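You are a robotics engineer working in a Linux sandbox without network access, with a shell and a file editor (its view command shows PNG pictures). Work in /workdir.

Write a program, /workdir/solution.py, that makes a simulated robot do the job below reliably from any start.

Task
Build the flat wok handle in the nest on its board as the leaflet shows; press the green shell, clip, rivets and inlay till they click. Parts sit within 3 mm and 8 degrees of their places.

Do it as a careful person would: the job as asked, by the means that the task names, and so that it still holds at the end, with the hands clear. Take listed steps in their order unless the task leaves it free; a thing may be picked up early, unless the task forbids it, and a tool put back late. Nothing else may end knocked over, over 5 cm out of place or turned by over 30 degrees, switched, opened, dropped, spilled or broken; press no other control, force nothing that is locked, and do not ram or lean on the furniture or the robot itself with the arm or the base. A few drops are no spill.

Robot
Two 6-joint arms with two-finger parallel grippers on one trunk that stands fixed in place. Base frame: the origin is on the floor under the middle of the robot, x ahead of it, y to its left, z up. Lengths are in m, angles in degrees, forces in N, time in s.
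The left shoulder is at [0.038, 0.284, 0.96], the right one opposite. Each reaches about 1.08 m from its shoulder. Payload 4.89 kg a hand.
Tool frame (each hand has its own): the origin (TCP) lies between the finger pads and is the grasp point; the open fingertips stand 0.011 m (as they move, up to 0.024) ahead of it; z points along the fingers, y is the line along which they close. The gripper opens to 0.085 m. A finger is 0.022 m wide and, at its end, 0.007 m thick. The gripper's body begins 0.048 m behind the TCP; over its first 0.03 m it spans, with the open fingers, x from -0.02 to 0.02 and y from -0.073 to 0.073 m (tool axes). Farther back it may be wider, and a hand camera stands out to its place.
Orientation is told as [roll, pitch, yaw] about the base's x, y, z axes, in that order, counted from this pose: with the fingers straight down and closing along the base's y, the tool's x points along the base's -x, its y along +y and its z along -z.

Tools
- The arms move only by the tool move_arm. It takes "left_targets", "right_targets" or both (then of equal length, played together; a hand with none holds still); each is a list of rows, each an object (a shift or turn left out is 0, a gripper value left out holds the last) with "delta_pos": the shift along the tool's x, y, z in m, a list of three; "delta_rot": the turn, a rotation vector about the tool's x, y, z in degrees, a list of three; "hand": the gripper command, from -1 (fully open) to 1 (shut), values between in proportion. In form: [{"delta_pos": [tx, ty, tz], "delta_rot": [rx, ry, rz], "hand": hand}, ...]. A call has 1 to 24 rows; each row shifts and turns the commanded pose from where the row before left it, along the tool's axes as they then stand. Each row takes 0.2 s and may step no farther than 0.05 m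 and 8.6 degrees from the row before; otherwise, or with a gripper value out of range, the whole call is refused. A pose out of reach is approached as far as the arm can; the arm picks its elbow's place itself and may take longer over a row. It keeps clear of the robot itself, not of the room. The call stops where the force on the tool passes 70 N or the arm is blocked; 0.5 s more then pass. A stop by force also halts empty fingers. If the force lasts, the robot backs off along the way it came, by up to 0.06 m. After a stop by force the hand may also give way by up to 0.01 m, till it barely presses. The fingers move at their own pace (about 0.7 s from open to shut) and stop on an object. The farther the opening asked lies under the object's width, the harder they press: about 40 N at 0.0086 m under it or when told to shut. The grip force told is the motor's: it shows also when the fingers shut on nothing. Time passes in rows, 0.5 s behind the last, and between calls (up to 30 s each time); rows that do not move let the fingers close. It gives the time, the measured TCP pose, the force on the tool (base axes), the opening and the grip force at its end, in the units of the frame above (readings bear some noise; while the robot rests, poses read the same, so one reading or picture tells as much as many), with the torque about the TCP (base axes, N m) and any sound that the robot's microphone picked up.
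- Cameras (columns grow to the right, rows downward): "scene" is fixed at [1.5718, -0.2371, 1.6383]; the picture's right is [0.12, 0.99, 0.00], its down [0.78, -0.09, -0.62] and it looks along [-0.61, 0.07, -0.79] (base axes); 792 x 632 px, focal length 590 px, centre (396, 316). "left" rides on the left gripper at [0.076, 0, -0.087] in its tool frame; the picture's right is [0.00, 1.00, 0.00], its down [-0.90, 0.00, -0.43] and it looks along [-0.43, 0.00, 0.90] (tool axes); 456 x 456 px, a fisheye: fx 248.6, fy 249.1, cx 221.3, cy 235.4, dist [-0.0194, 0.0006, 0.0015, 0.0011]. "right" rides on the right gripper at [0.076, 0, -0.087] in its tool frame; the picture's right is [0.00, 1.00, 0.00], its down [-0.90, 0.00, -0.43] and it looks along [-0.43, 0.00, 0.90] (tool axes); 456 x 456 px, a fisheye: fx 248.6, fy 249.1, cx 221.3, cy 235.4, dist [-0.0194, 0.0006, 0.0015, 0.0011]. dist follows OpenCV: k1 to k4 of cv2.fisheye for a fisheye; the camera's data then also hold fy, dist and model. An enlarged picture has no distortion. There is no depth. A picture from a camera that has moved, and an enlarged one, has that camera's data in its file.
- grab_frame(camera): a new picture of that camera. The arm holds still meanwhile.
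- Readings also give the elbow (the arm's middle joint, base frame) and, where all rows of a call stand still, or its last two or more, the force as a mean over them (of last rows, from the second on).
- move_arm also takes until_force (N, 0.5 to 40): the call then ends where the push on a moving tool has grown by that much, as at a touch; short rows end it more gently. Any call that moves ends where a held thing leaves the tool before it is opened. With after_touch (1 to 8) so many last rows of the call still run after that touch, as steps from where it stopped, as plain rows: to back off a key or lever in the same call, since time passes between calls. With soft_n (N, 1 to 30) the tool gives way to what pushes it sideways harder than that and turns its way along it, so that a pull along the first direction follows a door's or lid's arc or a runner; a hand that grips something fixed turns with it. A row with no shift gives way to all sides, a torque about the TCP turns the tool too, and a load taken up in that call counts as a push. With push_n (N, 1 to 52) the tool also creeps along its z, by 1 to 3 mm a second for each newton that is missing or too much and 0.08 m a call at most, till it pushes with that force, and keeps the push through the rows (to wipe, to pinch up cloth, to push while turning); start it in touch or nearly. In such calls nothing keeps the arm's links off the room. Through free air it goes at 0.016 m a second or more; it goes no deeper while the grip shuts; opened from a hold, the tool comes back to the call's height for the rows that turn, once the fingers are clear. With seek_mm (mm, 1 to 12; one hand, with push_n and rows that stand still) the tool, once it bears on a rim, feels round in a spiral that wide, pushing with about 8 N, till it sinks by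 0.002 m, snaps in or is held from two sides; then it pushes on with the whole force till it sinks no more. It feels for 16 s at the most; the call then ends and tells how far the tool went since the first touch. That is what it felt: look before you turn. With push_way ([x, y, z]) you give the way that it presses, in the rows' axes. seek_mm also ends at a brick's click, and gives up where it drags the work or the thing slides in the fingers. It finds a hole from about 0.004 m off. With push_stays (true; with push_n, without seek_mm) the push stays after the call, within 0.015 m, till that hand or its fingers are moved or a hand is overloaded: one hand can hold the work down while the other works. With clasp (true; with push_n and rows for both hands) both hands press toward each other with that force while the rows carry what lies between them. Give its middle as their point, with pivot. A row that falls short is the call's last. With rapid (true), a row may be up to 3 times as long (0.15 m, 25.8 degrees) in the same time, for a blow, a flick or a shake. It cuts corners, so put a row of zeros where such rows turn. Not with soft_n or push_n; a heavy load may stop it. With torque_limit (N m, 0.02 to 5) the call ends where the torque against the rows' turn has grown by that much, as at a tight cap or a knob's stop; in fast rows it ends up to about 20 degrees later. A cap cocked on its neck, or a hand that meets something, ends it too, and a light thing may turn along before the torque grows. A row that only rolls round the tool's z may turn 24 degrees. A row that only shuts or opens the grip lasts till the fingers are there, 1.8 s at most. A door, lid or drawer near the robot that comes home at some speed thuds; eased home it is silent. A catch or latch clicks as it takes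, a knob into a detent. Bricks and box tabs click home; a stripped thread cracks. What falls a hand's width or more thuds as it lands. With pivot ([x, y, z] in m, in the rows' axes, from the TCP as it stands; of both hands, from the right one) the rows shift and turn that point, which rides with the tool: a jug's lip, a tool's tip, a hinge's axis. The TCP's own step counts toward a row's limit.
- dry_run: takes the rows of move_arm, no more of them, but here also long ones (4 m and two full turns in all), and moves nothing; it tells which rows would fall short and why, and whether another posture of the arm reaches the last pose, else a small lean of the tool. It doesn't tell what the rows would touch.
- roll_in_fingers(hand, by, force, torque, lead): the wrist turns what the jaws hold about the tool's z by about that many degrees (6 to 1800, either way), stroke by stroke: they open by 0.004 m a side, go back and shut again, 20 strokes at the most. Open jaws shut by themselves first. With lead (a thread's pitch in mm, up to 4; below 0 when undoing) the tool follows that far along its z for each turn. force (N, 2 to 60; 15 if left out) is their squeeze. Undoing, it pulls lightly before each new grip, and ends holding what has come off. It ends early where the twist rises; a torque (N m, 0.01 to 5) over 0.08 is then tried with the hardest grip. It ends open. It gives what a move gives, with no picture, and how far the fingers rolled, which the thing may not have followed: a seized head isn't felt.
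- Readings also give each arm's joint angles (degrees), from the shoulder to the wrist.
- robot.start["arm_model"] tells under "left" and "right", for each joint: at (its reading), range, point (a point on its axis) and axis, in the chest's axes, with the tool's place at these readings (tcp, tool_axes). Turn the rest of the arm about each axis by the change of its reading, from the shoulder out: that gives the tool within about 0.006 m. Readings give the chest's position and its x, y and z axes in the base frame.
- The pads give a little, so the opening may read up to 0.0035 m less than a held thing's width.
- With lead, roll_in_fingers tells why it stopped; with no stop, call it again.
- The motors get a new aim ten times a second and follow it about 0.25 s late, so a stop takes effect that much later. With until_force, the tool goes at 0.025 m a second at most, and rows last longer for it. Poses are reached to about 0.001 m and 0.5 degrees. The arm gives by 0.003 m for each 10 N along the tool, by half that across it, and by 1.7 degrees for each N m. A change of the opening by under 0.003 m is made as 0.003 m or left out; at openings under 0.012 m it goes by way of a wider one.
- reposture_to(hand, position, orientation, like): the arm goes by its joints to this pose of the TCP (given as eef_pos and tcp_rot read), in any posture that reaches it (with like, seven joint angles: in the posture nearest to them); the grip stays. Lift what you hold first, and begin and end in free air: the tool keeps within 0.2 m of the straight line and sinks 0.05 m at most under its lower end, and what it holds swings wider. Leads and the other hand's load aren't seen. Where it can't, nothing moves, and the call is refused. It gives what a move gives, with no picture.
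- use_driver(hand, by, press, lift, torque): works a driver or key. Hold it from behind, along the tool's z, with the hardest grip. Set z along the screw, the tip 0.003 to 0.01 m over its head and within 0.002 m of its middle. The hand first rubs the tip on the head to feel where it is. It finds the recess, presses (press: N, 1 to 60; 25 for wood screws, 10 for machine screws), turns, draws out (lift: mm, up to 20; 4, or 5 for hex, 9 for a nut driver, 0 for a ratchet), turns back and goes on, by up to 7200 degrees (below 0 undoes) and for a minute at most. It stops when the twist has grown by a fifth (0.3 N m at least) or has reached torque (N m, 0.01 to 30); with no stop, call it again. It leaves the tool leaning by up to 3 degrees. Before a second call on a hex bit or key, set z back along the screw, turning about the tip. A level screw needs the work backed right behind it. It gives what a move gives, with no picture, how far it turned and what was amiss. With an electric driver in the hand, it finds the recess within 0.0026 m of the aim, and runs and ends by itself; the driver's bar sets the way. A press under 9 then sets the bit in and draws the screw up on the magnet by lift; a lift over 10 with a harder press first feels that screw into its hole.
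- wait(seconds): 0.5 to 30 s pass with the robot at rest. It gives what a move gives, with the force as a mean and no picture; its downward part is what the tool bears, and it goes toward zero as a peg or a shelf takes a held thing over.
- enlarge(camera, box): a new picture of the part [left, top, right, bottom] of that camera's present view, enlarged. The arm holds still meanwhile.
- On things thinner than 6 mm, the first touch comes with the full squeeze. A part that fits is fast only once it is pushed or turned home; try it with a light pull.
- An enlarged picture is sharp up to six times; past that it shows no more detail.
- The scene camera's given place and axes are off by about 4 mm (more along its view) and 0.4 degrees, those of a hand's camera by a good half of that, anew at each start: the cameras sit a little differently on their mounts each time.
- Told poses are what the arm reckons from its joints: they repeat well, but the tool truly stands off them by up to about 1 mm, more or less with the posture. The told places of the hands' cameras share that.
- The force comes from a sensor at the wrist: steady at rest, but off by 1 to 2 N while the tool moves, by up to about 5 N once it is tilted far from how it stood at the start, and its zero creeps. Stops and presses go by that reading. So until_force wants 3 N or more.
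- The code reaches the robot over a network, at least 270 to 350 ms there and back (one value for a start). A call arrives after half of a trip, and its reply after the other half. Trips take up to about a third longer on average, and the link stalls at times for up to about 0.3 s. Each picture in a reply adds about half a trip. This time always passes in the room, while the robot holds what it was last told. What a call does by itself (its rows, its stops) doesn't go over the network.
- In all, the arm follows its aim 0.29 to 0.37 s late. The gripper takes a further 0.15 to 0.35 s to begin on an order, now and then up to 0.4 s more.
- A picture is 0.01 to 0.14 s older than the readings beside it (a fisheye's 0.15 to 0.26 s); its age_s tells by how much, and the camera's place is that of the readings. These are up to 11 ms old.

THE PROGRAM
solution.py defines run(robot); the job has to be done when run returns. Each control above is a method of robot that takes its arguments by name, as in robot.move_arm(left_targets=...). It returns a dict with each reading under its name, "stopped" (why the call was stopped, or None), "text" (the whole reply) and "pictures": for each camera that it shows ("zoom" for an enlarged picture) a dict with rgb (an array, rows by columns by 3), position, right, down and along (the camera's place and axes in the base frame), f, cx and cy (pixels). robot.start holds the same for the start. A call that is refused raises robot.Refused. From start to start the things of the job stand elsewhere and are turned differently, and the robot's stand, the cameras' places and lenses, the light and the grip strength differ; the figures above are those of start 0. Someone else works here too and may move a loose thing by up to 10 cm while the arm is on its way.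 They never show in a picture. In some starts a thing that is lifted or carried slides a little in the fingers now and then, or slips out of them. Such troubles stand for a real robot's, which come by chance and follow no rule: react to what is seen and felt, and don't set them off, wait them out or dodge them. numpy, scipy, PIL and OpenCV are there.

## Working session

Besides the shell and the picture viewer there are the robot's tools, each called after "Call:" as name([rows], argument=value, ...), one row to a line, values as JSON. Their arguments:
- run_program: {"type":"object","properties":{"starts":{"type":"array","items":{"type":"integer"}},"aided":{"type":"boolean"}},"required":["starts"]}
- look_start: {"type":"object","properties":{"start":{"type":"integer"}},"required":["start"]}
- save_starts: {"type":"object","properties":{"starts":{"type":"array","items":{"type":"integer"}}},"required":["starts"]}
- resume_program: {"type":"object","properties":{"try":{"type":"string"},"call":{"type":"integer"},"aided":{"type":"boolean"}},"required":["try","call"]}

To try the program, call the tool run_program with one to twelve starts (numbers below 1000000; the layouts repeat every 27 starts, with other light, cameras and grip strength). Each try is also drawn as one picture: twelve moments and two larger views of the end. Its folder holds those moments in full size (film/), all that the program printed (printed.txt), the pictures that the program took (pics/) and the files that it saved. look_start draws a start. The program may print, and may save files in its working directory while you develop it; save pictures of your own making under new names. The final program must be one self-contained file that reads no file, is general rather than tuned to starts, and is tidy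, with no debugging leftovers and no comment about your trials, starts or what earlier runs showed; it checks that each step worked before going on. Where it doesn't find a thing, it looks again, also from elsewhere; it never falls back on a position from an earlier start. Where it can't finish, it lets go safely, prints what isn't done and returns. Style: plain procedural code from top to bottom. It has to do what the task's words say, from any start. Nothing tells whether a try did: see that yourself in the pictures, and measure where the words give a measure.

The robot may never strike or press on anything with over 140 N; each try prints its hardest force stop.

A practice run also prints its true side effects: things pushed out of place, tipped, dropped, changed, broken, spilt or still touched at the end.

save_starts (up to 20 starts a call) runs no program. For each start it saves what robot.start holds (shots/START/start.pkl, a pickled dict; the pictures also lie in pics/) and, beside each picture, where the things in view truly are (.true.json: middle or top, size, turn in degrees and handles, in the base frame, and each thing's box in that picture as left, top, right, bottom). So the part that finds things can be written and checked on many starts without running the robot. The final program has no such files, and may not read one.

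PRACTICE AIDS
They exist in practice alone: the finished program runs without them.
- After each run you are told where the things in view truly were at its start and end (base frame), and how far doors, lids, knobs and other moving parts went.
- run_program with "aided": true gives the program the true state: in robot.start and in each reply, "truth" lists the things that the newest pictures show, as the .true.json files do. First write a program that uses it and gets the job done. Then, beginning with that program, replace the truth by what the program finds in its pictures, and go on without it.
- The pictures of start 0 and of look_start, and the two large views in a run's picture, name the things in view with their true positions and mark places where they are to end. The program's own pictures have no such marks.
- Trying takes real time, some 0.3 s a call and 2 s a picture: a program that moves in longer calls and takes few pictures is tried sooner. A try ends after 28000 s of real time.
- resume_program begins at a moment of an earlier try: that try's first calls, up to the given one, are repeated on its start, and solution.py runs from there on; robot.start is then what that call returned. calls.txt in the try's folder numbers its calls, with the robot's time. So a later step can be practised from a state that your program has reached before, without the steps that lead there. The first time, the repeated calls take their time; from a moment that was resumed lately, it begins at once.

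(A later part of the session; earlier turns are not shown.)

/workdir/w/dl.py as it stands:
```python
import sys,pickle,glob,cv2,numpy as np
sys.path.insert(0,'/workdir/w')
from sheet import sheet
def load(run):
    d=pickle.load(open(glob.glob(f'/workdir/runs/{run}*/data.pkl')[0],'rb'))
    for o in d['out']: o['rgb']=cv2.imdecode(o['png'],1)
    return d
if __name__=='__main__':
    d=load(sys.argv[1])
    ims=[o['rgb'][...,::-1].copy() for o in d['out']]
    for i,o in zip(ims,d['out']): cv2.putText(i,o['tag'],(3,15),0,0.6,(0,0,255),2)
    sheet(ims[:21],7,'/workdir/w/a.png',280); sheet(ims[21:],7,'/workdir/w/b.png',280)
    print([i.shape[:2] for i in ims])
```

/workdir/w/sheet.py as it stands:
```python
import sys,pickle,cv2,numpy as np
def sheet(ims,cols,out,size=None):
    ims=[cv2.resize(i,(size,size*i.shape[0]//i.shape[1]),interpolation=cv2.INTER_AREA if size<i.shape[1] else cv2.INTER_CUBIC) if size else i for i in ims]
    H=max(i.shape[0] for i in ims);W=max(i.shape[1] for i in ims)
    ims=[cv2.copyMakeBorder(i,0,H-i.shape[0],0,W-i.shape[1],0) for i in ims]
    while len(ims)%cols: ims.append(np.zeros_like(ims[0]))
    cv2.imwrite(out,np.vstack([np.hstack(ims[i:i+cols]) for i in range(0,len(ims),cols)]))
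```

```bash
cd /workdir && cat src/e_board.py src/f_find.py
```

```text
# ---------------------------------------------------------------- finding the board and calibrating the cameras

SHELL_BOX = box(-85, 85, -20, 20, 0, 14)


def top_view(view, plane, low, high, pitch):
    """The view laid flat on a plane's z = 0 between two corners: colours (rows go with x), and where they are known."""
    x, y = np.meshgrid(np.arange(low[0], high[0], pitch), np.arange(low[1], high[1], pitch), indexing='ij')
    pixels = project(view, apply(plane, np.stack([x, y, 0 * x], -1)))
    return sample(cv2.GaussianBlur(np.float32(view['rgb']), (0, 0), 0.7), pixels), in_picture(view, pixels)


def peaks(score, count, apart):
    """The highest cells of a score map, at least so many cells apart."""
    score, found = score.copy(), []
    for _ in range(count):
        i, j = np.unravel_index(np.argmax(score), score.shape)
        if score[i, j] == -np.inf:
            break
        found.append((i, j))
        score[max(i - apart, 0):i + apart + 1, max(j - apart, 0):j + apart + 1] = -np.inf
    return found


def shell_guesses(view):
    """Poses of the lower shell, likeliest first: a long black bar with light wood all round."""
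    low, pitch = np.array([400, -500]), 5
    rgb, known = top_view(view, shift(0, 0, BENCH_HEIGHT + 6), low, (1150, 450), pitch)
    bright, wood = np.log(rgb.max(2) + 15), np.log(rgb[..., 0] + 15)
    tint = bright - np.log(rgb.min(2) + 15)
    dark = np.where(known, bright + tint, 6).astype(np.float32)
    u, v = pitch * (np.indices((45, 45)) - 22)
    scores = []
    for yaw in np.radians(np.arange(0, 180, 5)):
        along, across = u * np.cos(yaw) + v * np.sin(yaw), v * np.cos(yaw) - u * np.sin(yaw)
        areas = [(np.abs(along) < 78) & (np.abs(across) < 14)]
        areas += [(np.abs(along) < 78) & (np.abs(across - 29 * s) < 6) for s in (1, -1)]
        areas += [(np.abs(along - 96 * s) < 7) & (np.abs(across) < 16) for s in (1, -1)]
        means = [cv2.filter2D(image, -1, np.float32(area / area.sum())) for image, area in zip([dark] + 4 * [wood], areas)]
        scores.append((np.min(means[1:], axis=0) + np.mean(means[1:], axis=0)) / 2 - means[0])
    scores, guesses = np.array(scores), []
    for i, j in peaks(scores.max(0), 3, 12):
        if scores[:, i, j].max() > 0.2:
            T = shift(*(low + pitch * np.array([i, j])), BENCH_HEIGHT) @ turn(Z, 5 * np.argmax(scores[:, i, j]))
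            guesses.append(T)
    return guesses


def learn_wood(view, shell):
    """Notes what the wood round the lower shell looks like to this camera."""
    spots = np.mgrid[-120:121:4, -56:57:4, :1].reshape(3, -1).T
    pixels = project(view, apply(shell, spots[(np.abs(spots[:, 0]) > 96) | (np.abs(spots[:, 1]) > 30)]))
    colours = sample(view['rgb'], pixels[None, in_picture(view, pixels)])[0]
    WOOD[view['camera']] = np.log(np.median(colours, axis=0) + 12)
    view.update(likeness={}, maps={})


def adjust_mount(hand, T, views, pad_view):
    """Fits the camera's place on its hand to a view of the open fingers and views of the lower shell (near pose T).

    Each view of the shell may be off a little on its own, as the arm truly stands off its reckoned pose.
    Gives the shell's pose and the least support among the views.
    """
    model, fingers, count = MODELS['lower'], pad_model(FULLY_OPEN), len(views)
    MOUNT[hand], eye = np.eye(4), pad_view['told']
    tool = eye @ inv(CAMERA)
    seen = settle(fingers, tool, [pad_view], (6, 6, 10, 0.2, 0.2, 0.2), eye, tries=20)[0]
    MOUNT[hand] = inv(eye) @ tool @ inv(seen) @ eye
    T = settle(model, T, views, (7, 7, 4, 0.1, 0.1, 2))[0]
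    alone = [settle(model, T, [view], (2.5, 2.5, 1.5, 0.3, 0.3, 0.7), tries=4)[0] for view in views]
    own = np.array([to_twist(inv(view['told']) @ T @ inv(pose) @ view['told']) for view, pose in zip(views, alone)])
    spread = np.r_[50, 50, 0.5, 0.001, 0.001, 1, 2, 2, 3, [0.004] * 3, ([0.35] * 3 + [0.0008] * 3) * count]
    for reach in (1, 1, 0.7, 0.7, 0.5, 0.5):
        A, scores = np.diag(1 / spread ** 2), []
        b = -A @ np.r_[0, 0, T[2, 3] - BENCH_HEIGHT, T[2, 1], -T[2, 0], 0, to_twist(MOUNT[hand]), own.ravel()]
        sights = [(model, T, dict(view, told=view['told'] @ from_twist(t))) for view, t in zip(views, own)]
        for i, sight in enumerate(sights + [(fingers, tool, pad_view)]):
            misfit, weight, by_pose, by_camera, full = edge_equations(*sight, reach)
            J = np.zeros((len(misfit), len(spread)))
            J[:, 6:12] = by_camera
            if i < count:
                J[:, :6], J[:, 12 + 6 * i:18 + 6 * i] = by_pose, by_camera
            A += J.T * weight @ J / reach
            b += J.T * weight @ misfit / reach
            scores.append(weight.sum() / (full.sum() + 3))
        step = np.linalg.solve(A, b)
        T, MOUNT[hand] = T @ from_twist(step[:6]), MOUNT[hand] @ from_twist(step[6:12])
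        own += step[12:].reshape(-1, 6)
    return T, min(scores)


def set_board(shell):
    """Fixes the board's frame by the pose of the lower shell in its nest."""
    level = shift(*shell[:2, 3], BENCH_HEIGHT) @ turn(Z, np.degrees(np.arctan2(shell[1, 0], shell[0, 0])))
    STATE['board'], STATE['poses']['lower'] = level @ inv(NEST), level


def find_shell():
    """Looks for the lower shell from high up, and gives a view of it."""
    for x, y in ((790, -110), (680, 30), (720, -280)):
        travel('right', shift(x, y, 1170) @ DOWN)
        for guess in shell_guesses(take_view('right', box(x - 240, x + 260, y - 240, y + 310, BENCH_HEIGHT, BENCH_HEIGHT))):
            view = take_view('right', apply(guess, SHELL_BOX), 20)
            learn_wood(view, guess)
            T, score = best_of(settle(MODELS['lower'], guess @ turn(Z, way), [view], (7, 7, 0.5, 0.1, 0.1, 4), tries=16)
                               for way in (0, 180))
            if score > 0.25:
                set_board(T)
                return view
    raise Trouble('the black lower shell was not found')


def calibrate(hand, far_views):
    """Finds how the hand's camera sits on its mount, and gives the lower shell's pose as that camera sees it."""
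    shell, axes = STATE['poses']['lower'], STATE['board'][:3, :3]
    for spot, distance in ((-20, 210), (60, 240), (-100, 225)):
        views = []
        for toward, facing in (((-0.1, -0.2, 1), Y), ((-0.8, 0, 1), X), ((0.5, -0.3, 1), (-1, 0.2, 0))):
            look_from(hand, shell[:3, 3], toward, distance, facing=axes @ facing)
            views.append(take_view(hand, apply(shell, SHELL_BOX), 6))
        learn_wood(views[0], shell)
        look_from(hand, apply(STATE['board'], spot * X), (-0.2, -0.5, 1), 200, rays=(35,))
        pad_view = take_view(hand, apply(tool_pose(hand), np.vstack(finger_solids(FULLY_OPEN)[::2])), 4)
        T, score = adjust_mount(hand, shell, views + far_views, dict(pad_view, screens=[]))
        if score > 0.25:
            return T
    raise Trouble('the %s camera could not be calibrated' % hand)


# ---------------------------------------------------------------- finding the loose parts

# How each kind can lie: the turn that lays it so, and the span of headings that look different.
USUAL_RESTS = {'inlay': [(turn(X, 0), 180)], 'green': [(turn(X, 0), 360)], 'white': [(turn(X, 0), 180)],
               'balance': [(turn(X, 0), 180)], 'tang': [(turn(X, 0), 360)], 'clip': [(turn(Y, 90), 360), (turn(X, 0), 180)],
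               'liner': [(turn(X, 0), 1), (turn(Y, 90), 360)],
               'rivet': [(turn(Y, 94), 360), (turn(Y, 67), 360), (turn(Y, 180), 1)]}
OTHER_RESTS = {'inlay': [(turn(X, 180), 180), (turn(X, 90), 180)],
               'green': [(turn(X, a), 360) for a in (180, 90, -90)],
               'white': [(turn(X, 90), 180), (turn(Y, 90), 180)], 'balance': [(turn(X, 90), 180), (turn(Y, 90), 180)],
               'tang': [(turn(Y, -20) @ turn(X, 180), 360), (turn(Y, -90), 360), (turn(X, 46), 360), (turn(X, -46), 360)],
               'clip': [(turn(X, 180), 180), (turn(X, 90), 360)], 'liner': [], 'rivet': []}
# The support from which a part counts as found, in the order in which the parts are best told apart.
FOUND = {'inlay': 0.42, 'green': 0.28, 'liner': 0.42, 'rivet': 0.37, 'white': 0.48, 'tang': 0.37, 'balance': 0.4, 'clip': 0.48}
ROUND = ('liner', 'rivet')
MIDDLE = {kind: (model['vertices'].min(0) + model['vertices'].max(0)) / 2 for kind, model in MODELS.items()}
RADIUS = {kind: np.linalg.norm(model['vertices'] - MIDDLE[kind], axis=1).max() for kind, model in MODELS.items()}
BENCH_LOW, BENCH_HIGH = np.array([-300, -150]), np.array([290, 165])
STATIONS = ((-0.45, -0.25, 1), (0.3, -0.3, 1)), ((-0.3, 0.15, 1), (0, -0.6, 1))


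def middle_of(kind, T):
    return apply(T, MIDDLE[kind])


def on_board(points):
    return apply(inv(STATE['board']), points)


def turned_about(point, axis, degrees):
    return shift(*point) @ turn(axis, degrees) @ shift(*-point)


def others_than(name):
    return {other: T for other, T in STATE['poses'].items() if other != name}


def lowered_to(kind, T, level):
    """T, raised or lowered till the part's lowest point is at that height over the board."""
    return shift(0, 0, level - on_board(apply(T, MODELS[kind]['vertices']))[:, 2].min()) @ T


def dropped(kind, T, heights=GROUND_MAP):
    """T, raised or lowered till the part touches the board or the bench."""
    return shift(0, 0, -heights_above(heights, apply(T, MODELS[kind]['edges'][:, :3])).min()) @ T


def levelled(kind, T):
    """T, turned about the part's middle into the nearest ways in which it can lie on a level top."""
    up = T[2, :3]
    ups = np.array([rest[2, :3] for rest, _ in USUAL_RESTS[kind] + OTHER_RESTS[kind]])
    if kind in ROUND:
        ups = np.c_[np.outer(np.hypot(ups[:, 0], ups[:, 1]), unit(up[:2])), ups[:, 2]]
    elif kind in ('white', 'balance', 'clip'):
        ups = np.unique(np.round(np.vstack([ups, ups * [-1, -1, 1]]), 6), axis=0)
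    nearest = ups[np.argmax(ups @ up)]
    return [turned_about(middle_of(kind, T), np.cross(now, Z), angle_between(now, Z)) @ T
            for now in ups[angle_between(ups, nearest) < 30] @ T[:3, :3].T]


def examine(kind, T, views, off, twist, doubt=0.5):
    """The pose of a part that lies within about off mm and twist degrees of T, and the support for it."""
    model, flats, middle = MODELS[kind], levelled(kind, T), on_board(middle_of(kind, T))
    beyond = np.abs(middle[:2]) - BOARD_HALF
    levels = [level for level, possible in ((0, beyond.max() < off + 2), (-BOARD_THICKNESS, beyond.max() > -off)) if possible]
    starts = [lowered_to(kind, flat, level) for flat in flats for level in levels]
    if kind == 'inlay' and dropped(kind, flats[0])[2, 3] > starts[0][2, 3] + 1:
        starts.append(dropped(kind, flats[0]))
    if kind == 'liner' and abs(T[2, 2]) < 0.5:
        starts += [turned_about(start[:3, 3], Z, 180) @ start for start in starts]
    best, score = best_of(settle(model, start, views, (off, off, 0.3, 0.3, 0.3, twist)) for start in starts)
    rim = -off < beyond.max() < RADIUS[kind] + off or -8 < beyond.max() < 0
    if rim or score < doubt:
        outward = STATE['board'][:3, :2] @ (np.sign(middle[:2]) * (beyond == beyond.max()))
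        leaning = [dropped(kind, turned_about(middle_of(kind, T), np.cross(Z, outward), tilt) @ flats[0]) for tilt in (15, 30)]
        for start in [T] + (leaning if rim else []):
            pose, tilted = settle(model, start, views, (off, off, 3, 7, 7, twist), tries=5)
            tilted -= 0.04 + 0.02 * max(abs(dropped(kind, pose)[2, 3] - pose[2, 3]) - 2, 0)
            if tilted > score:
                best, score = pose, tilted
    if kind == 'inlay':
        by_stripes = [best @ shift(STRIPE_PITCH * k, 0, 0) for k in range(-4, 5)]
        best = max(by_stripes, key=lambda pose: support(model, pose, views, 1.2))
        return settle(model, best, views, (1, 1, 0.3, 0.3, 0.3, 1), tries=1)
    return best, score


def free_spots(name, low, high):
    """A grid of places on the board and bench (board frame), and which of them no other part is known to take."""
    low, high = np.maximum(low, BENCH_LOW - 60), np.minimum(high, BENCH_HIGH + 30)
    x, y = np.meshgrid(np.arange(low[0], high[0], 3), np.arange(low[1], high[1], 3), indexing='ij')
    spots = np.stack([x, y, np.where((np.abs(x) < BOARD_HALF[0]) & (np.abs(y) < BOARD_HALF[1]), 0, -BOARD_THICKNESS)], -1)
    others = height_map([v for other, T in others_than(name).items() for v in solids_at(kind_of(other), inv(STATE['board']) @ T)])
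    return spots, heights_above(others, apply(STATE['board'], spots)) > 0


def proposals(name, views, low, high, rests, count, lean=None):
    """The poses between two corners (board frame) where the views look most like the part.

    With lean, the part is tilted that way, as it is where it lies half on the board and half on the bench.
    """
    kind = kind_of(name)
    model, (grid, free) = MODELS[kind], free_spots(name, low, high)
    if lean is not None:
        grid[..., 2] = -BOARD_THICKNESS
    spots = apply(STATE['board'], grid[free])
    sights, coloured = [], np.zeros(len(spots), bool)
    for view in views:
        pixels, eye = project(view, spots + 8 * Z), camera_pose(view)[:3, 3]
        inside = np.flatnonzero(in_picture(view, pixels, 0))
        inside = inside[~hidden(spots[inside], eye, view['screens'])]
        if len(inside):
            size = int((13 if kind == 'clip' else 6) * view['f'] / np.linalg.norm(spots[inside].mean(0) - eye))
            patches = cv2.GaussianBlur(likeness(view, model['colour']), (0, 0), 1)
            patches = cv2.dilate(patches, np.ones((2 * size + 1,) * 2, np.uint8))
            coloured[inside] |= sample(patches, pixels[inside, None])[:, 0] > 0.4
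            sights.append((view, inside))
    sights = [(view, inside[coloured[inside]]) for view, inside in sights if coloured[inside].any()]
    if not sights or not rests:
        return []
    axes = STATE['board'] if lean is None else STATE['board'] @ lean
    best, turns, lies = np.full(len(spots), -np.inf), np.zeros(len(spots), int), []
    for rest, span in rests:
        for heading in np.arange(0, span, min(300 / RADIUS[kind], 20)):
            lies.append(lowered_to(kind, axes @ turn(Z, heading) @ rest @ shift(*-MIDDLE[kind]), 0))
            lies[-1][:3, 3] -= STATE['board'][:3, 3]
            sums = np.zeros((2, len(spots)))
            for view, inside in sights:
                centre = spots[inside].mean(0)
                sums[:, inside] += sweep(model, shift(*centre) @ lies[-1], view, spots[inside] - centre, 1.8, 40)
            scores = np.where(coloured, sums[0] / (sums[1] + 2 * RADIUS[kind]), -np.inf)
            turns[scores > best], best = len(lies) - 1, np.maximum(best, scores)
    table, index = np.full(free.shape, -np.inf), np.zeros(free.shape, int)
    table[free], index[free] = best, np.arange(len(spots))
    return [shift(*spots[index[cell]]) @ lies[turns[index[cell]]]
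            for cell in peaks(table, count, 4) if table[cell] > 0.75 * table.max()]


def views_of(kind, T, views):
    return [view for view in views if in_picture(view, project(view, apply(T, MODELS[kind]['vertices']))).mean() > 0.3]


def fits_from(name, starts, views):
    """The poses that the views bear out near the starts, with their support, but for those where another part is."""
    kind, taken = kind_of(name), [middle_of(kind_of(other), T) for other, T in others_than(name).items()]
    fits = [examine(kind, T, views_of(kind, T, views), 3, 10, 0.3) for T in starts]
    return [(T, score) for T, score in fits if np.linalg.norm(taken - middle_of(kind, T), axis=1).min() > 9]


def search(name, views, low, high):
    """Likely poses of the part in the views between two corners (board frame) with their support, the best first."""
    kind = kind_of(name)
    fits = fits_from(name, proposals(name, views, low, high, USUAL_RESTS[kind], 3), views)
    if best_of(fits)[1] < FOUND[kind] + 0.05:
        more = proposals(name, views, low, high, OTHER_RESTS[kind], 2)
        for outward in (X, -X, Y, -Y):
            edge, half = outward[:2] * (BOARD_HALF + 3), np.where(outward[:2], 15, BOARD_HALF + 15)
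            more += proposals(name, views, np.maximum(low, edge - half), np.minimum(high, edge + half),
                              USUAL_RESTS[kind][:1], 1, turn(np.cross(Z, outward), 22))
        fits += fits_from(name, more, views)
    for view in views:
        view.update(likeness={}, maps={})
    return sorted(fits, key=lambda result: -result[1])


def bench_views(low, high, stations):
    """Views that cover the bench between two corners (board frame) from each of the stations."""
    board, views = STATE['board'], []
    counts = np.ceil((high - low) / 245).astype(int)
    size = (high - low) / counts
    for toward in stations:
        look_from('right', apply(board, [*(low + high) / 2, 0]), toward, 430, rays=(0, 8), facing=board[:3, 1])
        for tile in np.ndindex(*counts):
            (x0, y0), (x1, y1) = low + size * tile - 4, low + size * tile + size + 4
            views.append(take_view('right', apply(board, box(x0, x1, y0, y1, 0, 0))))
    return views


def survey(names):
    """Finds roughly where these parts lie."""
    views = bench_views(BENCH_LOW, BENCH_HIGH, STATIONS[0])
    for name in sorted(names, key=lambda name: list(FOUND).index(kind_of(name))):
        T, score = best_of(search(name, views, BENCH_LOW, BENCH_HIGH))
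        if score > 0.2:
            STATE['poses'][name] = T
```

```bash
cd /workdir && cat src/g_plan.py src/h_work.py
```

```text
# ---------------------------------------------------------------- choosing a grasp

# Where each kind can be gripped: middle and half size of the block between the pads, the closing axis and a cost.
GRIPS = {'tang': [((-35.5, 0, 18), (1.03, 20, 9), 0, 0), ((0, 0, 1.4), (28, 11, 1.4), 1, 4)],
         'white': [((0, 0, 0), (21, 11.5, 5.85), 1, 0), ((0, 0, 0), (24, 8.5, 5.85), 0, 2), ((0, 0, 0), (24, 11.5, 5.85), 2, 3)],
         'balance': [((0, 0, 0), (20, 13.5, 5.5), 1, 0), ((0, 0, 0), (22, 11.5, 5.5), 0, 2), ((0, 0, 0), (20, 11.5, 7), 2, 3)],
         'liner': [((0, 0, 0), (0, 7.65, 8.6), 1, 0), ((0, 0, 0), (6, 6, 9.6), 2, 3)],
         'green': [((x, 0, 7.2), (20, 18, 7.2), 1, abs(x) / 12) for x in (0, -35, 35)] + [((0, 0, 7.2), (20, 18, 7.8), 2, 5)],
         'clip': [((0, 0, 0), (5, 20.4, 10.9), 1, 0), ((0, 0, 10), (5, 18, 0.9), 0, 4), ((0, 0, 10), (5, 10, 0.9), 2, 4)],
         'rivet': [((0, 0, 2.9), (0, 6, 2.9), 1, 0), ((0, 0, -3.2), (0, 3.35, 3.2), 1, 4), ((0, 0, -0.7), (2, 2, 7.35), 2, 5)],
         'inlay': [((0, 0, 0), (30, 12, 3), 1, 0), ((0, 0, 0), (35, 11, 3), 0, 3), ((0, 0, 0), (30, 11, 3), 2, 3)]}
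# Room for each finger beside the part, and what it costs to make do with it when picking up and when letting go.
ROOMS = np.array([7, 4.5, 3.2, 2.2])
PICK_COSTS, RELEASE_COSTS = np.array([0, 1, 2.5, 5]), np.array([0, 0, 0.3, 1])
HALF_TURN = turn(Z, 180)


def depth_in_pad(x, z):
    """How far points lie inside a pad's outline, with z counted from its tip."""
    qx, qz = np.abs(x) - 6.3, z + 4.7
    return 4.7 - np.hypot(np.maximum(qx, 0), np.maximum(qz, 0)) - np.minimum(np.maximum(qx, qz), 0)


def stances_of(kind):
    """The ways to set the pads on a part: for each grip and lean, the tool's poses in the part's frame and their costs."""
    model, stances = MODELS[kind], []
    places = np.mgrid[-15:15.1:1 if kind == 'rivet' else 1.5, -6:13.1:1].reshape(2, -1).T
    for middle, half, axis, cost in GRIPS[kind]:
        closing, width = np.eye(3)[axis], 2 * half[axis]
        ahead = -X if axis == 2 else -Z
        face = np.unique(np.mgrid[-1:1:15j, -1:1:15j, -1:1:15j].reshape(3, -1).T * half * (1 - closing), axis=0)
        bulges = model['edges'][::2, :3] - middle
        bulges = bulges[np.abs(bulges[:, axis]) > half[axis] + 0.5]
        full = 11 / max(half @ np.abs(np.cross(closing, ahead)), 11)
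        for lean in np.arange(0, 360, 5 if kind == 'rivet' else 15):
            axes = shift(*middle) @ turn(closing, lean) @ frame(np.cross(closing, ahead), closing, ahead, np.zeros(3))
            on_face, on_bulges = ((points @ axes[:3, [0, 2]]).T[:, None] - places.T[..., None] for points in (face, bulges))
            held = np.clip(depth_in_pad(*on_face) / 1.2, 0, 1)
            good = (held.mean(1) > 0.3 * full) & (depth_in_pad(*on_bulges).max(1, initial=-9) < -1)
            if good.any():
                held, (slide, depth) = held[good], places[good].T
                tools = np.repeat(axes[None], len(held), axis=0)
                tools[:, :3, 3] = apply(axes, np.c_[slide, 0 * slide, depth - tip_ahead(width)])
                lever = held @ (face @ axes[:3, 0]) / held.sum(1)
                costs = cost + 5 * np.maximum(1 - held.mean(1) / full, 0) ** 2 + (lever / 6) ** 2 + (slide / 12) ** 2
                stances.append({'tools': tools, 'costs': costs, 'width': width})
    return stances


def finger_outlines(width):
    """Points round both fingers as they open from that width, in slices, and the room beside the part that each needs."""
    pad = np.array([(11 * x, z) for x in (-1, 1) for z in np.arange(-37, -4, 4)] + [(x, 0) for x in np.linspace(-6.3, 6.3, 6)]
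                   + [(s * (6.3 + 4.7 * np.sin(a)), 4.7 * np.cos(a) - 4.7) for s in (-1, 1) for a in (0.5, 1.05)])
    link = np.array([(7.5 * x, z) for x in (-1, 1) for z in np.arange(-42.5, -6, 4)] + [(x, -6.5) for x in (-4, 0, 4)])
    offsets = np.r_[0, 3.2, 6.5, 6.5 + ROOMS[::-1]]
    slices = []
    for offset in offsets:
        tip = tip_ahead(width + 2 * max(offset - 6.5, 0))
        slices.append([(x, s * (width / 2 + offset + out), tip + z) for outline, out in ((pad, 0), (link, 6.5))
                       for x, z in outline for s in (1, -1)])
    return np.array(slices)


def finger_costs(tools, outlines, maps, room_costs):
    """For tool poses that differ in place only: what the fingers' nearness to other things costs, and their room."""
    tools = inv(STATE['board']) @ tools
    points = np.float32(outlines @ tools[0, :3, :3].T) + np.float32(tools[:, None, None, :3, 3] - [*MAP_CORNER - 0.5, 0])
    cells = np.int32(points[..., 0]) * MAP_SIZE[1] + np.int32(points[..., 1])
    near, roomy = (np.minimum.accumulate((points[..., 2] - maps[key].take(cells, mode='clip')).min(2), axis=1)[:, :2:-1]
                   for key in ('near', 'roomy'))
    costs = np.where(near > 0.6, room_costs + (np.maximum(2.6 - near, 0) / 1.4) ** 2 + 1.5 * (roomy < 0.5), np.inf)
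    return costs.min(1), ROOMS[costs.argmin(1)]


def reach_costs(tools, steepest):
    """What it costs each hand to take each of the tool poses, as it is and turned half round."""
    lean, skew = angle_between(tools[:, :3, 2], -Z), np.degrees(np.arcsin(np.clip(np.abs(tools[:, 2, 1]), 0, 1)))
    both = np.array([tools, tools @ HALF_TURN])
    own = np.where((lean < steepest) & (skew < 42), (lean / 35) ** 2 + (skew / 20) ** 2, np.inf)
    return np.array([solve_arm(hand, both)['cost'] + own for hand in SIDE])


def body_cost(hand, T, opening, maps):
    """What the nearness of the palm, the wrist and the arm to other things costs, also on the way in and out."""
    reach = solve_arm(hand, np.array([T, shift(0, 0, 45) @ T]))['cost'].max()
    if not np.isfinite(reach) or heights_above(maps['roomy'], apply(T, hand_points(opening)[1])).min() < 2:
        return np.inf
    room = body_clearance(hand, T, opening, maps)
    return np.inf if room < -12 else (max(6 - room, 0) / 8) ** 2


def alike(kind, T):
    """T, and the other poses in which the part is the same."""
    if kind in ROUND:
        level = np.degrees(np.arctan2(T[2, 1], T[2, 0])) if abs(T[2, 2]) < 0.99 else 0
        return [T @ turn(Z, level + spin) for spin in range(0, 360, 15)]
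    return [T, T @ HALF_TURN] if kind in ('white', 'balance', 'clip', 'inlay') else [T]


def choose_grasp(name, goals, short, aside=0):
    """The cheapest way to take the part to one of the goal poses, letting go up to short mm above it; or None.

    With aside, the fingers come down so many mm off the part's middle, and push it clear as they close.
    """
    kind, pose = kind_of(name), STATE['poses'][name]
    ways_in = list(product(alike(kind, pose)[:12] if kind in ROUND else [pose], {aside, -aside}))
    spins, starts = np.array([(T, T @ shift(0, off, 0)) for T, off in ways_in]).swapaxes(0, 1)
    goals = np.array(goals)
    around, with_part = survey_map(others_than(name)), survey_map(STATE['poses'])
    hands, raised = list(SIDE), shift(0, 0, short) @ goals
    switch = np.array([0.7 * (hand != STATE['busy']) + 0.7 * (hand == 'left') for hand in hands])[:, None, None]
    options = []
    for stance in STANCES[kind]:
        usual = stance['tools'][np.argmin(stance['costs'])]
        picks, places = reach_costs(starts @ usual, 70) + switch, reach_costs(raised @ usual, 93)
        options.append(((picks.min(2) + places.min(2)).min() + stance['costs'].min(), stance, picks, places))
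    best = {'cost': 40}
    for bound, stance, picks, places in sorted(options, key=lambda option: option[0]):
        if bound >= best['cost']:
            break
        tools, width = stance['tools'], stance['width']
        outlines, tables = finger_outlines(width), []
        for poses, reach, room_costs in ((starts, picks, PICK_COSTS), (raised, places, RELEASE_COSTS)):
            least = reach.min((0, 1))
            tried = [i for i in np.argsort(least)[:14] if least[i] < least.min() + best['cost'] - bound]
            tables.append({i: finger_costs(poses[i] @ tools, outlines, around, room_costs) for i in tried})
        ways = []
        for (i, (at_pick, pick_rooms)), (j, (at_place, place_rooms)) in product(tables[0].items(), tables[1].items()):
            costs = stance['costs'] + at_pick + at_place
            k = np.argmin(costs)
            ways += [(costs[k] + picks[h, f, i] + places[h, f, j], h, f, i, j, k, pick_rooms[k], place_rooms[k])
                     for h, f in np.ndindex(2, 2)]
        for cost, h, f, i, j, k, pick_room, place_room in sorted(ways)[:25]:
            if cost >= best['cost']:
                break
            grip, opening, release = tools[k] @ turn(Z, 180 * f), width + 2 * pick_room, width + 2 * place_room
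            cost += body_cost(hands[h], starts[i] @ grip, opening, with_part) + body_cost(hands[h], raised[j] @ grip, release, around)
            if cost < best['cost']:
                best = {'cost': cost, 'hand': hands[h], 'grip': grip, 'to': goals[j], 'from': spins[i],
                        'aside': inv(spins[i]) @ starts[i],
                        'width': width, 'opening': opening, 'release': release}
    return best if 'hand' in best else None


STANCES = {kind: stances_of(kind) for kind in GRIPS}


# ---------------------------------------------------------------- the steps of the leaflet

# Each part's place on the lower shell, in the leaflet's order.
PLACES = {'tang': shift(-63.3, 0, 4.1), 'white': shift(-50.8, 0, 12.75), 'balance': shift(7.2, 0, 11.1),
          'liner': shift(66.1, 0, 13.7), 'green': shift(0, 0, 9), 'clip': shift(-78, 0, 14.4),
          'rivet 1': shift(-64.05, 0, 23.4), 'rivet 2': shift(-38.05, 0, 23.4), 'inlay': shift(13, 0, 26.4)}
# How far above its place a part can first meet something, and from where on it is surely guided.
ENTRY = {'tang': (10.5, 6), 'white': (7.6, 4), 'balance': (4.5, 2.2), 'liner': (4.5, 2.2), 'green': (9.5, 4),
         'clip': (20, 10), 'rivet': (8, 5), 'inlay': (2, 2.5)}
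# The height over its origin at which a part is pressed.
PRESSED_AT = {'green': 14.4, 'clip': 10.9, 'rivet': 6.65, 'inlay': 3}
STAND_OFF = 45


def place_of(name):
    return STATE['poses']['lower'] @ PLACES[name]


def held_pose(hand):
    return STATE['aim'][hand] @ STATE['load']['pose']


def screened(views, name):
    """The views, with what the other parts and the load hide left out."""
    things = [(kind_of(other), T) for other, T in others_than(name).items()]
    if STATE['load'] is not None and STATE['load']['name'] != name:
        things.append((STATE['load']['kind'], held_pose(STATE['load']['hand'])))
    centre = STATE['poses'][name][:3, 3]
    screens = [planes @ inv(T) - [0, 0, 0, 0.4 * (kind != 'lower')] for kind, T in things
               if np.linalg.norm(T[:3, 3] - centre) < 160 and kind not in ('lower', 'green') for planes in MODELS[kind]['planes']]
    screens += [planes @ inv(T) for kind, T in things if kind == 'green' for planes in MODELS[kind]['planes'][:1]]
    return [dict(view, screens=view['screens'] + screens) for view in views]


def refit_handle(views):
    """Follows the handle, which has some play in its nest; gives the views lined up with it."""
    base = 'green' if 'green' in STATE['done'] else 'lower'
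    model, old, clear = MODELS[base], STATE['poses'][base], screened(views, base)
    spread = np.array([1.5, 1.5, 0.1, 0.1, 0.1, 0.6])
    T, score = settle(model, old, clear, spread, tries=4)
    if score < 0.2:
        return views
    T, mended = fit(model, T, clear, stiffness_of(T, spread), (1, 0.7, 0.5), old, 0.5 if len(views) > 1 else 0.01)
    move = shift(*(T[:3, 3] - old[:3, 3]) * [1, 1, 0]) @ turned_about(old[:3, 3], Z, np.degrees(to_twist(T @ inv(old))[5]))
    for name in ['lower'] + STATE['done']:
        STATE['poses'][name] = move @ STATE['poses'][name]
    return [dict(view, told=lined_up['told']) for view, lined_up in zip(views, mended)]


def over_handle(name):
    x, y, _ = apply(inv(STATE['poses']['lower']), middle_of(kind_of(name), STATE['poses'][name]))
    return abs(x) < 95 and abs(y) < 22


def close_views(name):
    """Two close views of where the part is thought to be."""
    kind = kind_of(name)
    centre, views = middle_of(kind, STATE['poses'][name]), []
    stations = [(-0.45, -0.35, 1), (0.45, -0.35, 1)]
    hand = min(SIDE, key=lambda hand: 3 * (hand != STATE['busy']) + sum(
        min(viewpoint(hand, centre, STATE['board'][:3, :3] @ toward, 190)[1], 20) for toward in stations))
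    for toward in stations:
        look_from(hand, centre, toward, 190)
        views.append(take_view(hand, apply(STATE['poses'][name], MODELS[kind]['vertices']), 28))
    return views


def confirm(name):
    """Looks closely where the part is thought to be, and says whether it is there."""
    kind, views = kind_of(name), close_views(name)
    T = STATE['poses'][name]
    if over_handle(name):
        views = screened(refit_handle(views), name)
        starts = [T, min(alike(kind, place_of(name)), key=lambda pose: np.abs(pose - T)[:3, :3].max())]
        T, score = best_of(settle(MODELS[kind], start, views, (3, 3, 4, 6, 6, 5)) for start in starts)
    else:
        middle = on_board(middle_of(kind, T))[:2]
        T, score = examine(kind, T, views, 4, 10)
        if kind in ROUND or score < FOUND[kind] + 0.05:
            T, score = best_of([(T, score)] + search(name, views, middle - 25, middle + 25))
    if score < FOUND[kind] * (0.75 if over_handle(name) else 1):
        return False
    STATE['poses'][name] = T
    return True


def locate(name):
    """Finds the part's exact pose: where it was last seen, else near there, else anywhere on the bench."""
    areas = [(BENCH_LOW, BENCH_HIGH, stations) for stations in STATIONS]
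    if name in STATE['poses']:
        if confirm(name):
            return
        middle = on_board(middle_of(kind_of(name), STATE['poses'].pop(name)))[:2]
        areas.insert(0, (middle - 120, middle + 120, STATIONS[0]))
    for low, high, stations in areas:
        for T, score in search(name, bench_views(low, high, stations), low, high)[:2]:
            STATE['poses'][name] = T
            if score > 0.2 and confirm(name):
                return
            del STATE['poses'][name]
    raise Trouble('it was not found')


def creep(hand, goal, force, slow):
    """Moves straight to the goal, slowly over the last so many mm, till something is touched; gives the mm left."""
    start = STATE['aim'][hand]
    way = start[:3, 3] - goal[:3, 3]
    length = np.linalg.norm(way)
    stops = np.linspace(min(slow, length), 0, int(min(slow, length) / 1.2) + 2)
    poses = [shift(*left * unit(way)) @ goal for left in stops[int(slow >= length):]]
    if follow(hand, poses, 12, until_force=force):
        return 0
    return float((STATE['aim'][hand][:3, 3] - goal[:3, 3]) @ unit(way))


def nudge(hand, way):
    return follow(hand, [shift(*way) @ STATE['aim'][hand]])


def let_go(hand, opening):
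    """Opens the fingers, notes where the load was left, and backs away from it."""
    if STATE['load'] is not None:
        STATE['poses'][STATE['load']['name']] = held_pose(hand)
        STATE['load'] = None
    set_opening(hand, opening)
    nudge(hand, 35 * unit(Z - STATE['aim'][hand][:3, 2]))


def still_held():
    load = STATE['load']
    return load['width'] < 6 or jaw_gap(load['hand']) > load['width'] - 4.5


def pick_up(name, plan):
    """Takes the part as planned, after a last look from just above it."""
    hand, kind = plan['hand'], kind_of(name)
    model, grip = MODELS[kind], plan['aside'] @ plan['grip']
    set_opening(hand, plan['opening'])
    travel(hand, plan['from'] @ grip @ shift(0, 0, -STAND_OFF))
    views = screened([take_view(hand, apply(plan['from'], model['vertices']), 10)], name)
    T, score = settle(model, plan['from'], views, (2.5, 2.5, 0.1, 0.3, 0.3, 2))
    if score < 0.6 * FOUND[kind] or np.linalg.norm(T[:3, 3] - plan['from'][:3, 3]) > 4:
        raise Trouble('it is no longer where it was seen')
    STATE['poses'][name] = T
    follow(hand, [T @ grip @ shift(0, 0, -STAND_OFF + 12)])
    left = creep(hand, T @ grip, 5, 9)
    if left > 3:
        raise Trouble('a finger met something on its way down')
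    if STATE['reading']['stopped']:
        nudge(hand, (0.8 + tip_ahead(plan['width']) - tip_ahead(plan['opening'])) * Z)
        left += 1
    set_opening(hand, max(plan['width'] - 9, 0))
    pose = inv(plan['grip'] @ shift(0, 0, -left))
    STATE['load'] = {'name': name, 'kind': kind, 'hand': hand, 'width': plan['width'], 'pose': pose, 'gripped': pose,
                     'taken at': STATE['aim'][hand], 'opening': plan['opening']}
    del STATE['poses'][name]
    if not still_held() or jaw_gap(hand) > plan['width'] + 3 or not nudge(hand, 14 * Z):
        raise Trouble('the fingers did not get hold of it')


def refit_load(view):
    """Finds how the load sits in the fingers."""
    load = STATE['load']
    model, tool = MODELS[load['kind']], STATE['aim'][load['hand']]
    gripped = tool @ load['gripped']
    T, score = settle(model, gripped, [view], (2, 0.3, 0.4, 0.5, 3, 0.5), tool)
    slid, better = settle(model, gripped, [view], (5, 0.5, 5, 1, 12, 1), tool, tries=14)
    if better > score + 0.07:
        T, score, load['gripped'] = slid, better, inv(tool) @ slid
    if score < 0.2:
        raise Trouble('it is not seen in the fingers')
    load['pose'] = inv(tool) @ T


def bring(goal, height, aside=0):
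    """Carries the load to so many mm over the goal pose, and looks at both."""
    load = STATE['load']
    hand, vertices = load['hand'], MODELS[load['kind']]['vertices']
    travel(hand, shift(*height * Z + aside * goal[:3, 1]) @ goal @ inv(load['pose']))
    view = take_view(hand, np.vstack([apply(held_pose(hand), vertices), apply(goal, vertices)]), 18)
    refit_load(view)
    return view


def set_down(plan):
    """Puts the load down on the board, for a better grasp."""
    hand = plan['hand']
    bring(plan['to'], 25)
    goal = plan['to'] @ inv(STATE['load']['pose'])
    follow(hand, [shift(0, 0, 15) @ goal])
    creep(hand, shift(0, 0, -3) @ goal, 4, 10)
    let_go(hand, plan['opening'])


def insert(name, plan):
    """Lowers the load into its place on the handle."""
    hand, kind = plan['hand'], kind_of(name)
    entry, guided = ENTRY[kind]
    place = inv(STATE['poses']['lower']) @ plan['to']
    refit_handle([bring(plan['to'], entry + 25, 42 * (kind == 'green'))])
    for dx, dy in ((0, 0), (1, 0), (-1, 0), (0, 1), (0, -1)):
        hover = shift(dx, dy, entry + 4) @ STATE['poses']['lower'] @ place
        follow(hand, [shift(0, 0, STATE['aim'][hand][2, 3] - (hover @ inv(STATE['load']['pose']))[2, 3]) @ hover @ inv(STATE['load']['pose']),
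                      hover @ inv(STATE['load']['pose'])])
        for _ in range(3):
            view = take_view(hand, apply(held_pose(hand), MODELS[kind]['vertices']), 22)
            refit_load(view)
            if kind != 'green':
                refit_handle([view])
            hover = shift(dx, dy, entry + 4) @ STATE['poses']['lower'] @ place
            wanted, tool = hover @ inv(STATE['load']['pose']), STATE['aim'][hand]
            error = hover[:3, 3] - held_pose(hand)[:3, 3]
            if np.abs(to_twist(inv(tool) @ wanted)[3:]).max() > np.radians(0.6) or np.abs(error).max() > 2.5:
                follow(hand, [wanted])
            else:
                if np.abs(error[:2]).max() > 0.55:
                    nudge(hand, np.round(error) * [1, 1, 0])
                break
        height = held_pose(hand)[2, 3] - hover[2, 3] + entry + 4
        left = creep(hand, shift(0, 0, -height - 1) @ STATE['aim'][hand], 7, height + 1) - 1
        if not still_held():
            raise Trouble('it slipped out of the fingers')
        if left < guided:
            return let_go(hand, plan['release'])
        nudge(hand, (entry + 4 - left) * Z)
    raise Trouble('it does not go into its place')


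def spare_spots(name):
    """Places on the board (its frame) with much room round them."""
    free = np.abs(survey_map(others_than(name))['exact']) < 0.5
    room = cv2.distanceTransform(np.uint8(free), cv2.DIST_L2, 3)
    x, y = np.indices(room.shape) + MAP_CORNER[:, None, None]
    score = np.minimum(room, RADIUS[kind_of(name)] + 35) - 0.03 * np.hypot(x, y + 10)
    return [np.r_[cell + MAP_CORNER, 0] for cell in peaks(np.where(free, score, -np.inf), 2, 50)]


def spare_poses(name):
    """Lists of poses on the board from which the part is easier to grip, the best list first."""
    kind, spots = kind_of(name), spare_spots(name)
    sideways = [rest for rest, _ in USUAL_RESTS[kind] + OTHER_RESTS[kind] if abs(rest[2, 2]) < 0.75]
    upright, lying = ([lowered_to(kind, STATE['board'] @ shift(*spot) @ turn(Z, heading) @ rest @ shift(*-MIDDLE[kind]), 0)
                       for spot in spots for heading in range(0, 360, 30) for rest in rests]
                      for rests in ([np.eye(4)], sideways + [turn(Y, 115)] * (kind == 'rivet')))
    if kind in ROUND:
        lying += [T @ HALF_TURN for T in lying]
    handy = [T for T in lying if angle_between(T[:3, 2] * [1, 1, 0], -X) < 62]
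    return [handy, lying] if kind == 'rivet' else [upright, handy, lying]


def move_part(name):
    """Takes the part to its place, or else to where it can be gripped for that."""
    kind = kind_of(name)
    for aside in (0, 3.7 if kind in ROUND else 1.2):
        plan = choose_grasp(name, alike(kind, place_of(name)), 3 if kind == 'rivet' else 0.3, aside)
        if plan is not None:
            pick_up(name, plan)
            return insert(name, plan)
        for goals in spare_poses(name):
            plan = choose_grasp(name, goals, 1, aside)
            if plan is not None:
                pick_up(name, plan)
                return set_down(plan)
    raise Trouble('there is no way to grip it')


def misfit(name):
    """How far the part is from its place: sideways and upward (mm), and turned (degrees)."""
    kind, T, place = kind_of(name), STATE['poses'][name], place_of(name)
    off = middle_of(kind, T) - middle_of(kind, place)
    turned = angle_between(T[:3, 2], place[:3, 2])
    if kind not in ROUND:
        turned = min(np.degrees(np.linalg.norm(to_twist(inv(pose) @ T)[3:])) for pose in alike(kind, place))
    return np.hypot(*off[:2]), off[2], turned


def press(name):
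    """Presses the part home with the shut fingertips, and says whether it clicked."""
    kind = kind_of(name)
    top = apply(STATE['poses'][name], PRESSED_AT[kind] * Z)
    heading = STATE['poses']['lower'][:3, :3]
    tools = np.array([shift(*top) @ frame(*heading.T, np.zeros(3)) @ turn(Z, yaw) @ DOWN @ shift(0, 0, -tip_ahead(0))
                      for yaw in ((0, 180) if kind in ('green', 'inlay') else (0, 90, 180, 270))])
    costs = {(hand, i): cost + (hand != STATE['busy']) + np.abs(solve_arm(hand, tools[i])['angles'][3]) / 200
             for hand in SIDE for i, cost in enumerate(solve_arm(hand, tools)['cost'])}
    hand, i = min(costs, key=costs.get)
    set_opening(hand, 0)
    travel(hand, shift(0, 0, 14) @ tools[i])
    creep(hand, shift(0, 0, -4) @ tools[i], 4, 10)
    heard = 'click' in STATE['reading']['text']
    for force in (14, 25, 38):
        if not heard:
            heard = 'click' in send(hand, [{}] * 10, push_n=force)['text']
    STATE['aim'][hand] = tool_pose(hand)
    nudge(hand, 30 * Z)
    return heard


def recover():
    """Brings the busy hand back to free air, with its load put back where it was taken."""
    hand, load = STATE['busy'], STATE['load']
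    if hand is None:
        return
    if load is not None and still_held() and np.linalg.norm(STATE['aim'][hand][:3, 3] - load['taken at'][:3, 3]) > 3:
        try:
            travel(hand, shift(0, 0, 20) @ load['taken at'])
            creep(hand, load['taken at'], 4, 10)
        except Trouble:
            if still_held():
                creep(hand, shift(0, 0, BENCH_HEIGHT - STATE['aim'][hand][2, 3]) @ STATE['aim'][hand], 4, 0)
    let_go(hand, STATE['opening'][hand] if load is None else load['opening'])


def fit_part(name):
    """Does one step of the leaflet, and sees that it is done."""
    kind, presses = kind_of(name), 0
    for _ in range(12):
        try:
            locate(name)
            sideways, upward, turned = misfit(name)
            loose = kind in PRESSED_AT and name not in STATE['clicked']
            if sideways < 2.2 and upward < 1.5 and turned < 5 and not loose:
                return
            if loose and sideways < 2.2 and upward < 6 and turned < 8 and presses < 2:
                presses += 1
                if press(name):
                    STATE['clicked'].add(name)
            else:
                presses = 0
                move_part(name)
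        except Trouble as trouble:
            print('%s: %s' % (name, trouble))
            recover()
    raise Trouble('the %s could not be fitted' % name)


def run(robot):
    begin(robot)
    try:
        park('left')
        far_view = find_shell()
        calibrate('left', [])
        set_board(calibrate('right', [far_view]))
        survey(PLACES)
        for name in PLACES:
            fit_part(name)
            STATE['done'].append(name)
    except Trouble as trouble:
        print('%s. Not done: %s.' % (trouble, ', '.join(name for name in PLACES if name not in STATE['done'])))
        recover()
    if STATE['busy'] is not None:
        park(STATE['busy'])
```

```bash
cd /workdir && cat w/dbg.py w/show.py w/env.py
```

```text
# ---- development hooks
import pickle as _pk, time as _tm, re as _re, resource as _rs, traceback as _tb
np.set_printoptions(precision=2, suppress=True, linewidth=200)
cv2.setNumThreads(1)
_V, _t0 = [], _tm.time()
def _log(*a): print('[%4.0f %4.0f %3.0f v%d]' % (STATE['reading']['clock'], _tm.time() - _t0, _tm.process_time(), len(_V)), *a, flush=True)
def _f(v): return '(' + ' '.join('%.1f' % x for x in np.ravel(v)) + ')'
def _tw(T):
    t = to_twist(T); return _f(t[:3]) + _f(np.degrees(t[3:]))
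def _wrap(name, after=None, before=None):
    old = globals()[name]
    def new(*a, **k):
        s = before(*a, **k) if before else None
        r = old(*a, **k)
        if after: after(r, s, *a, **k)
        return r
    globals()[name] = new
def _snap(): return {'poses': dict(STATE['poses']), 'load': STATE['load'] and dict(STATE['load']), 'aim': dict(STATE['aim']), 'done': list(STATE['done'])}
def _view(v, s, hand, *a):
    _V.append({'png': cv2.imencode('.png', v['rgb'])[1], **{k: v[k] for k in ('camera', 'told', 'f', 'centre', 'screens')}, 'by': _tb.extract_stack()[-3].name, 'before': _snap(), 'fits': [], 'gap': jaw_gap(hand)})
    v['id'] = len(_V) - 1
_wrap('take_view', _view)
def _settled(r, s, model, T, views, *a, **k):
    kind = [n for n, m in MODELS.items() if m is model]
    for v in views:
        if kind and 'id' in v: _V[v['id']]['fits'].append((kind[0], r[0], r[1]))
_wrap('settle', _settled)
_wrap('adjust_mount', lambda r, s, hand, *a: _log('mount', hand, _tw(MOUNT[hand]), 'shell', _f(r[0][:3, 3]), 'score %.2f' % r[1]))
_wrap('survey', lambda r, s, n: _log('survey', {k: _f(on_board(T[:3, 3])) for k, T in STATE['poses'].items()}))
def _best(kind, first): return max([f[2] for v in _V[first:] for f in v['fits'] if f[0] == kind] + [0])
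_wrap('confirm', lambda r, s, n: _log('confirm', n, r, '%.2f' % _best(kind_of(n), s), ('misfit ' + _f(misfit(n)) + _f(apply(inv(place_of(n)), STATE['poses'][n][:3, 3]))) if over_handle(n) else _f(on_board(middle_of(kind_of(n), STATE['poses'][n]))) + ' tilt %.0f' % angle_between(STATE['poses'][n][:3, 2], Z)), lambda n: len(_V))
_wrap('choose_grasp', lambda p, s, n, g, *a: _log('plan', n, len(g), a, p and '%s cost %.1f w %.0f+%.1f/%.1f lean %.0f>%.0f grip %s' % (p['hand'], p['cost'], p['width'], (p['opening'] - p['width']) / 2, (p['release'] - p['width']) / 2, angle_between((p['from'] @ p['grip'])[:3, 2], -Z), angle_between((p['to'] @ p['grip'])[:3, 2], -Z), _f(inv(p['grip'])[:3, 3]))))
_wrap('creep', lambda r, s, hand, *a: _log('  creep left %.1f' % r, 'F', _f(wrist_force(hand)), 'gap %.1f' % jaw_gap(hand)))
_wrap('pick_up', lambda r, s, n, p: _log('  picked gap %.1f' % jaw_gap(p['hand']), 'seen %.2f' % _V[-1]['fits'][-1][2], 'off', _f(_V[-1]['fits'][-1][1][:3, 3] - p['from'][:3, 3])))
_wrap('refit_load', lambda r, s, v: _log('  load', _f([f[2] * 10 for f in _V[-1]['fits'][-2:]]), 'moved', _f(STATE['load']['pose'][:3, 3] - s[:3, 3]), _f(np.degrees(to_twist(STATE['load']['pose'] @ inv(s))[3:])), 'SLID' * (STATE['load']['gripped'] is not s)), lambda v: STATE['load']['gripped'])
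_wrap('refit_handle', lambda r, s, v: _log('  handle %.2f' % _V[-1]['fits'][-1][2], _f(apply(inv(s), STATE['poses']['lower'][:3, 3])[:2]), '%.2f' % np.degrees(to_twist(inv(s) @ STATE['poses']['lower'])[5])), lambda v: STATE['poses']['lower'])
_wrap('press', lambda r, s, n: _log('press', n, r))
_known = _re.compile(r'^(clock|left|right|chest)')
def _sent(r, s, hand, rows, **o):
    extra = [l for l in r['text'].split('\n') if l and not _known.match(l)]
    if r['stopped'] or extra: _log('    >', {k: v for k, v in o.items()}, r['stopped'], [l[:200] for l in extra if l != r['stopped']], 'F', _f(wrist_force(hand)))
    elif 'push_n' in o: _log('    push', o, _f(tool_pose(hand)[:3, 3]), 'F', _f(wrist_force(hand)))
_wrap('send', _sent)
_wrap('fit_part', lambda r, s, n: _log('DONE', n))
_run = run
def run(robot):
    try: _run(robot)
    finally:
        _pk.dump({'V': _V, 'mount': MOUNT, 'wood': WOOD, 'board': STATE['board'], 'end': _snap()}, open('dbg.pkl', 'wb'))
        _log('end', 'done', len(STATE['done']), 'rss', _rs.getrusage(0).ru_maxrss // 1024)
exec(open('/workdir/w/env.py').read())
def dbg(run):
    global D
    D=pickle.load(open(glob.glob(f'/workdir/runs/{run}*/dbg.pkl')[0],'rb')); begin(R0)
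    MOUNT.update(D['mount']); WOOD.update(D['wood']); STATE['board']=D['board']; return D
def V(i):
    o=D['V'][i]; t=o['told']
    v=make_view({'rgb':cv2.imdecode(o['png'],1),'right':t[:3,0],'down':t[:3,1],'along':t[:3,2],'position':t[:3,3]/1000,'f':o['f'],'cx':o['centre'][0]+.5,'cy':o['centre'][1]+.5},o['camera'])
    v['screens']=o['screens']; return v
def restore(i):
    b=D['V'][i]['before']; STATE.update(poses=dict(b['poses']),load=b['load'] and dict(b['load']),aim=dict(b['aim']),done=list(b['done']))
if __name__=='__main__':
    dbg(sys.argv[1]); ids=[]
    for a in sys.argv[2].split(','):
        ids+=range(int(a.split('-')[0]),int(a.split('-')[-1])+1)
    size=int(sys.argv[3]) if len(sys.argv)>3 else 390; raw=len(sys.argv)>4
    ims=[]
    for i in ids:
        if i>=len(D['V']): break
        o=D['V'][i]; best={}
        for k,T,s in o['fits']:
            if s>best.get(k,(0,-1))[1]: best[k]=(T,s)
        im=overlay(V(i),[] if raw else [(k,T) for k,(T,s) in best.items()],1.5 if size<500 else 2)
        cv2.putText(im,f"{i} {o['by']} "+' '.join(f'{k[:2]}{s:.2f}' for k,(T,s) in best.items()),(4,26),0,.9,(255,0,0),2); ims.append(im)
    sheet(ims,max(1,min(len(ids),1600//size)),'/workdir/w/a.png',size)
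import os; os.environ['OMP_NUM_THREADS']='1'; os.environ['OPENBLAS_NUM_THREADS']='1'
import sys,glob,pickle,time
sys.path.insert(0,'/workdir/w')
from dl import load
from sheet import sheet
for _f in sorted(glob.glob('/workdir/src/[a-z]_*.py')): exec(compile(open(_f).read(),_f,'exec'))
cv2.setNumThreads(1)
np.set_printoptions(precision=2,suppress=True,linewidth=200)
RUNS=[r.split('/')[3] for r in sorted(glob.glob('/workdir/runs/0[01][089]_start*/data.pkl'))]
class R0: start=pickle.load(open('/workdir/shots/0/start.pkl','rb'))
def views(d,tag,hand=None):
    out=[]
    for o in d['out']:
        if o['tag'].startswith(tag) and hand in(None,o['hand']):
            v=make_view(dict(o['pic'],rgb=o['rgb']),o['hand']); v['screens']=o['screens']; v['o']=o; out.append(v)
    return out
def overlay(v,items,scale=2,col=(255,0,0)):
    im=cv2.resize(np.clip(v['rgb'],0,255).astype(np.uint8)[...,::-1].copy(),None,fx=scale,fy=scale,interpolation=cv2.INTER_CUBIC)
    for m,T in items:
        m=MODELS[m] if isinstance(m,str) else m
        for p in draw_edges(m,T,v)['pixels']:
            q=(p+0.5)*scale-0.5; cv2.circle(im,(int(round(q[0])),int(round(q[1]))),1 if scale>1.5 else 0,col[::-1],-1)
    return im
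def yaw(T): return np.degrees(np.arctan2(T[1,0],T[0,0]))
```

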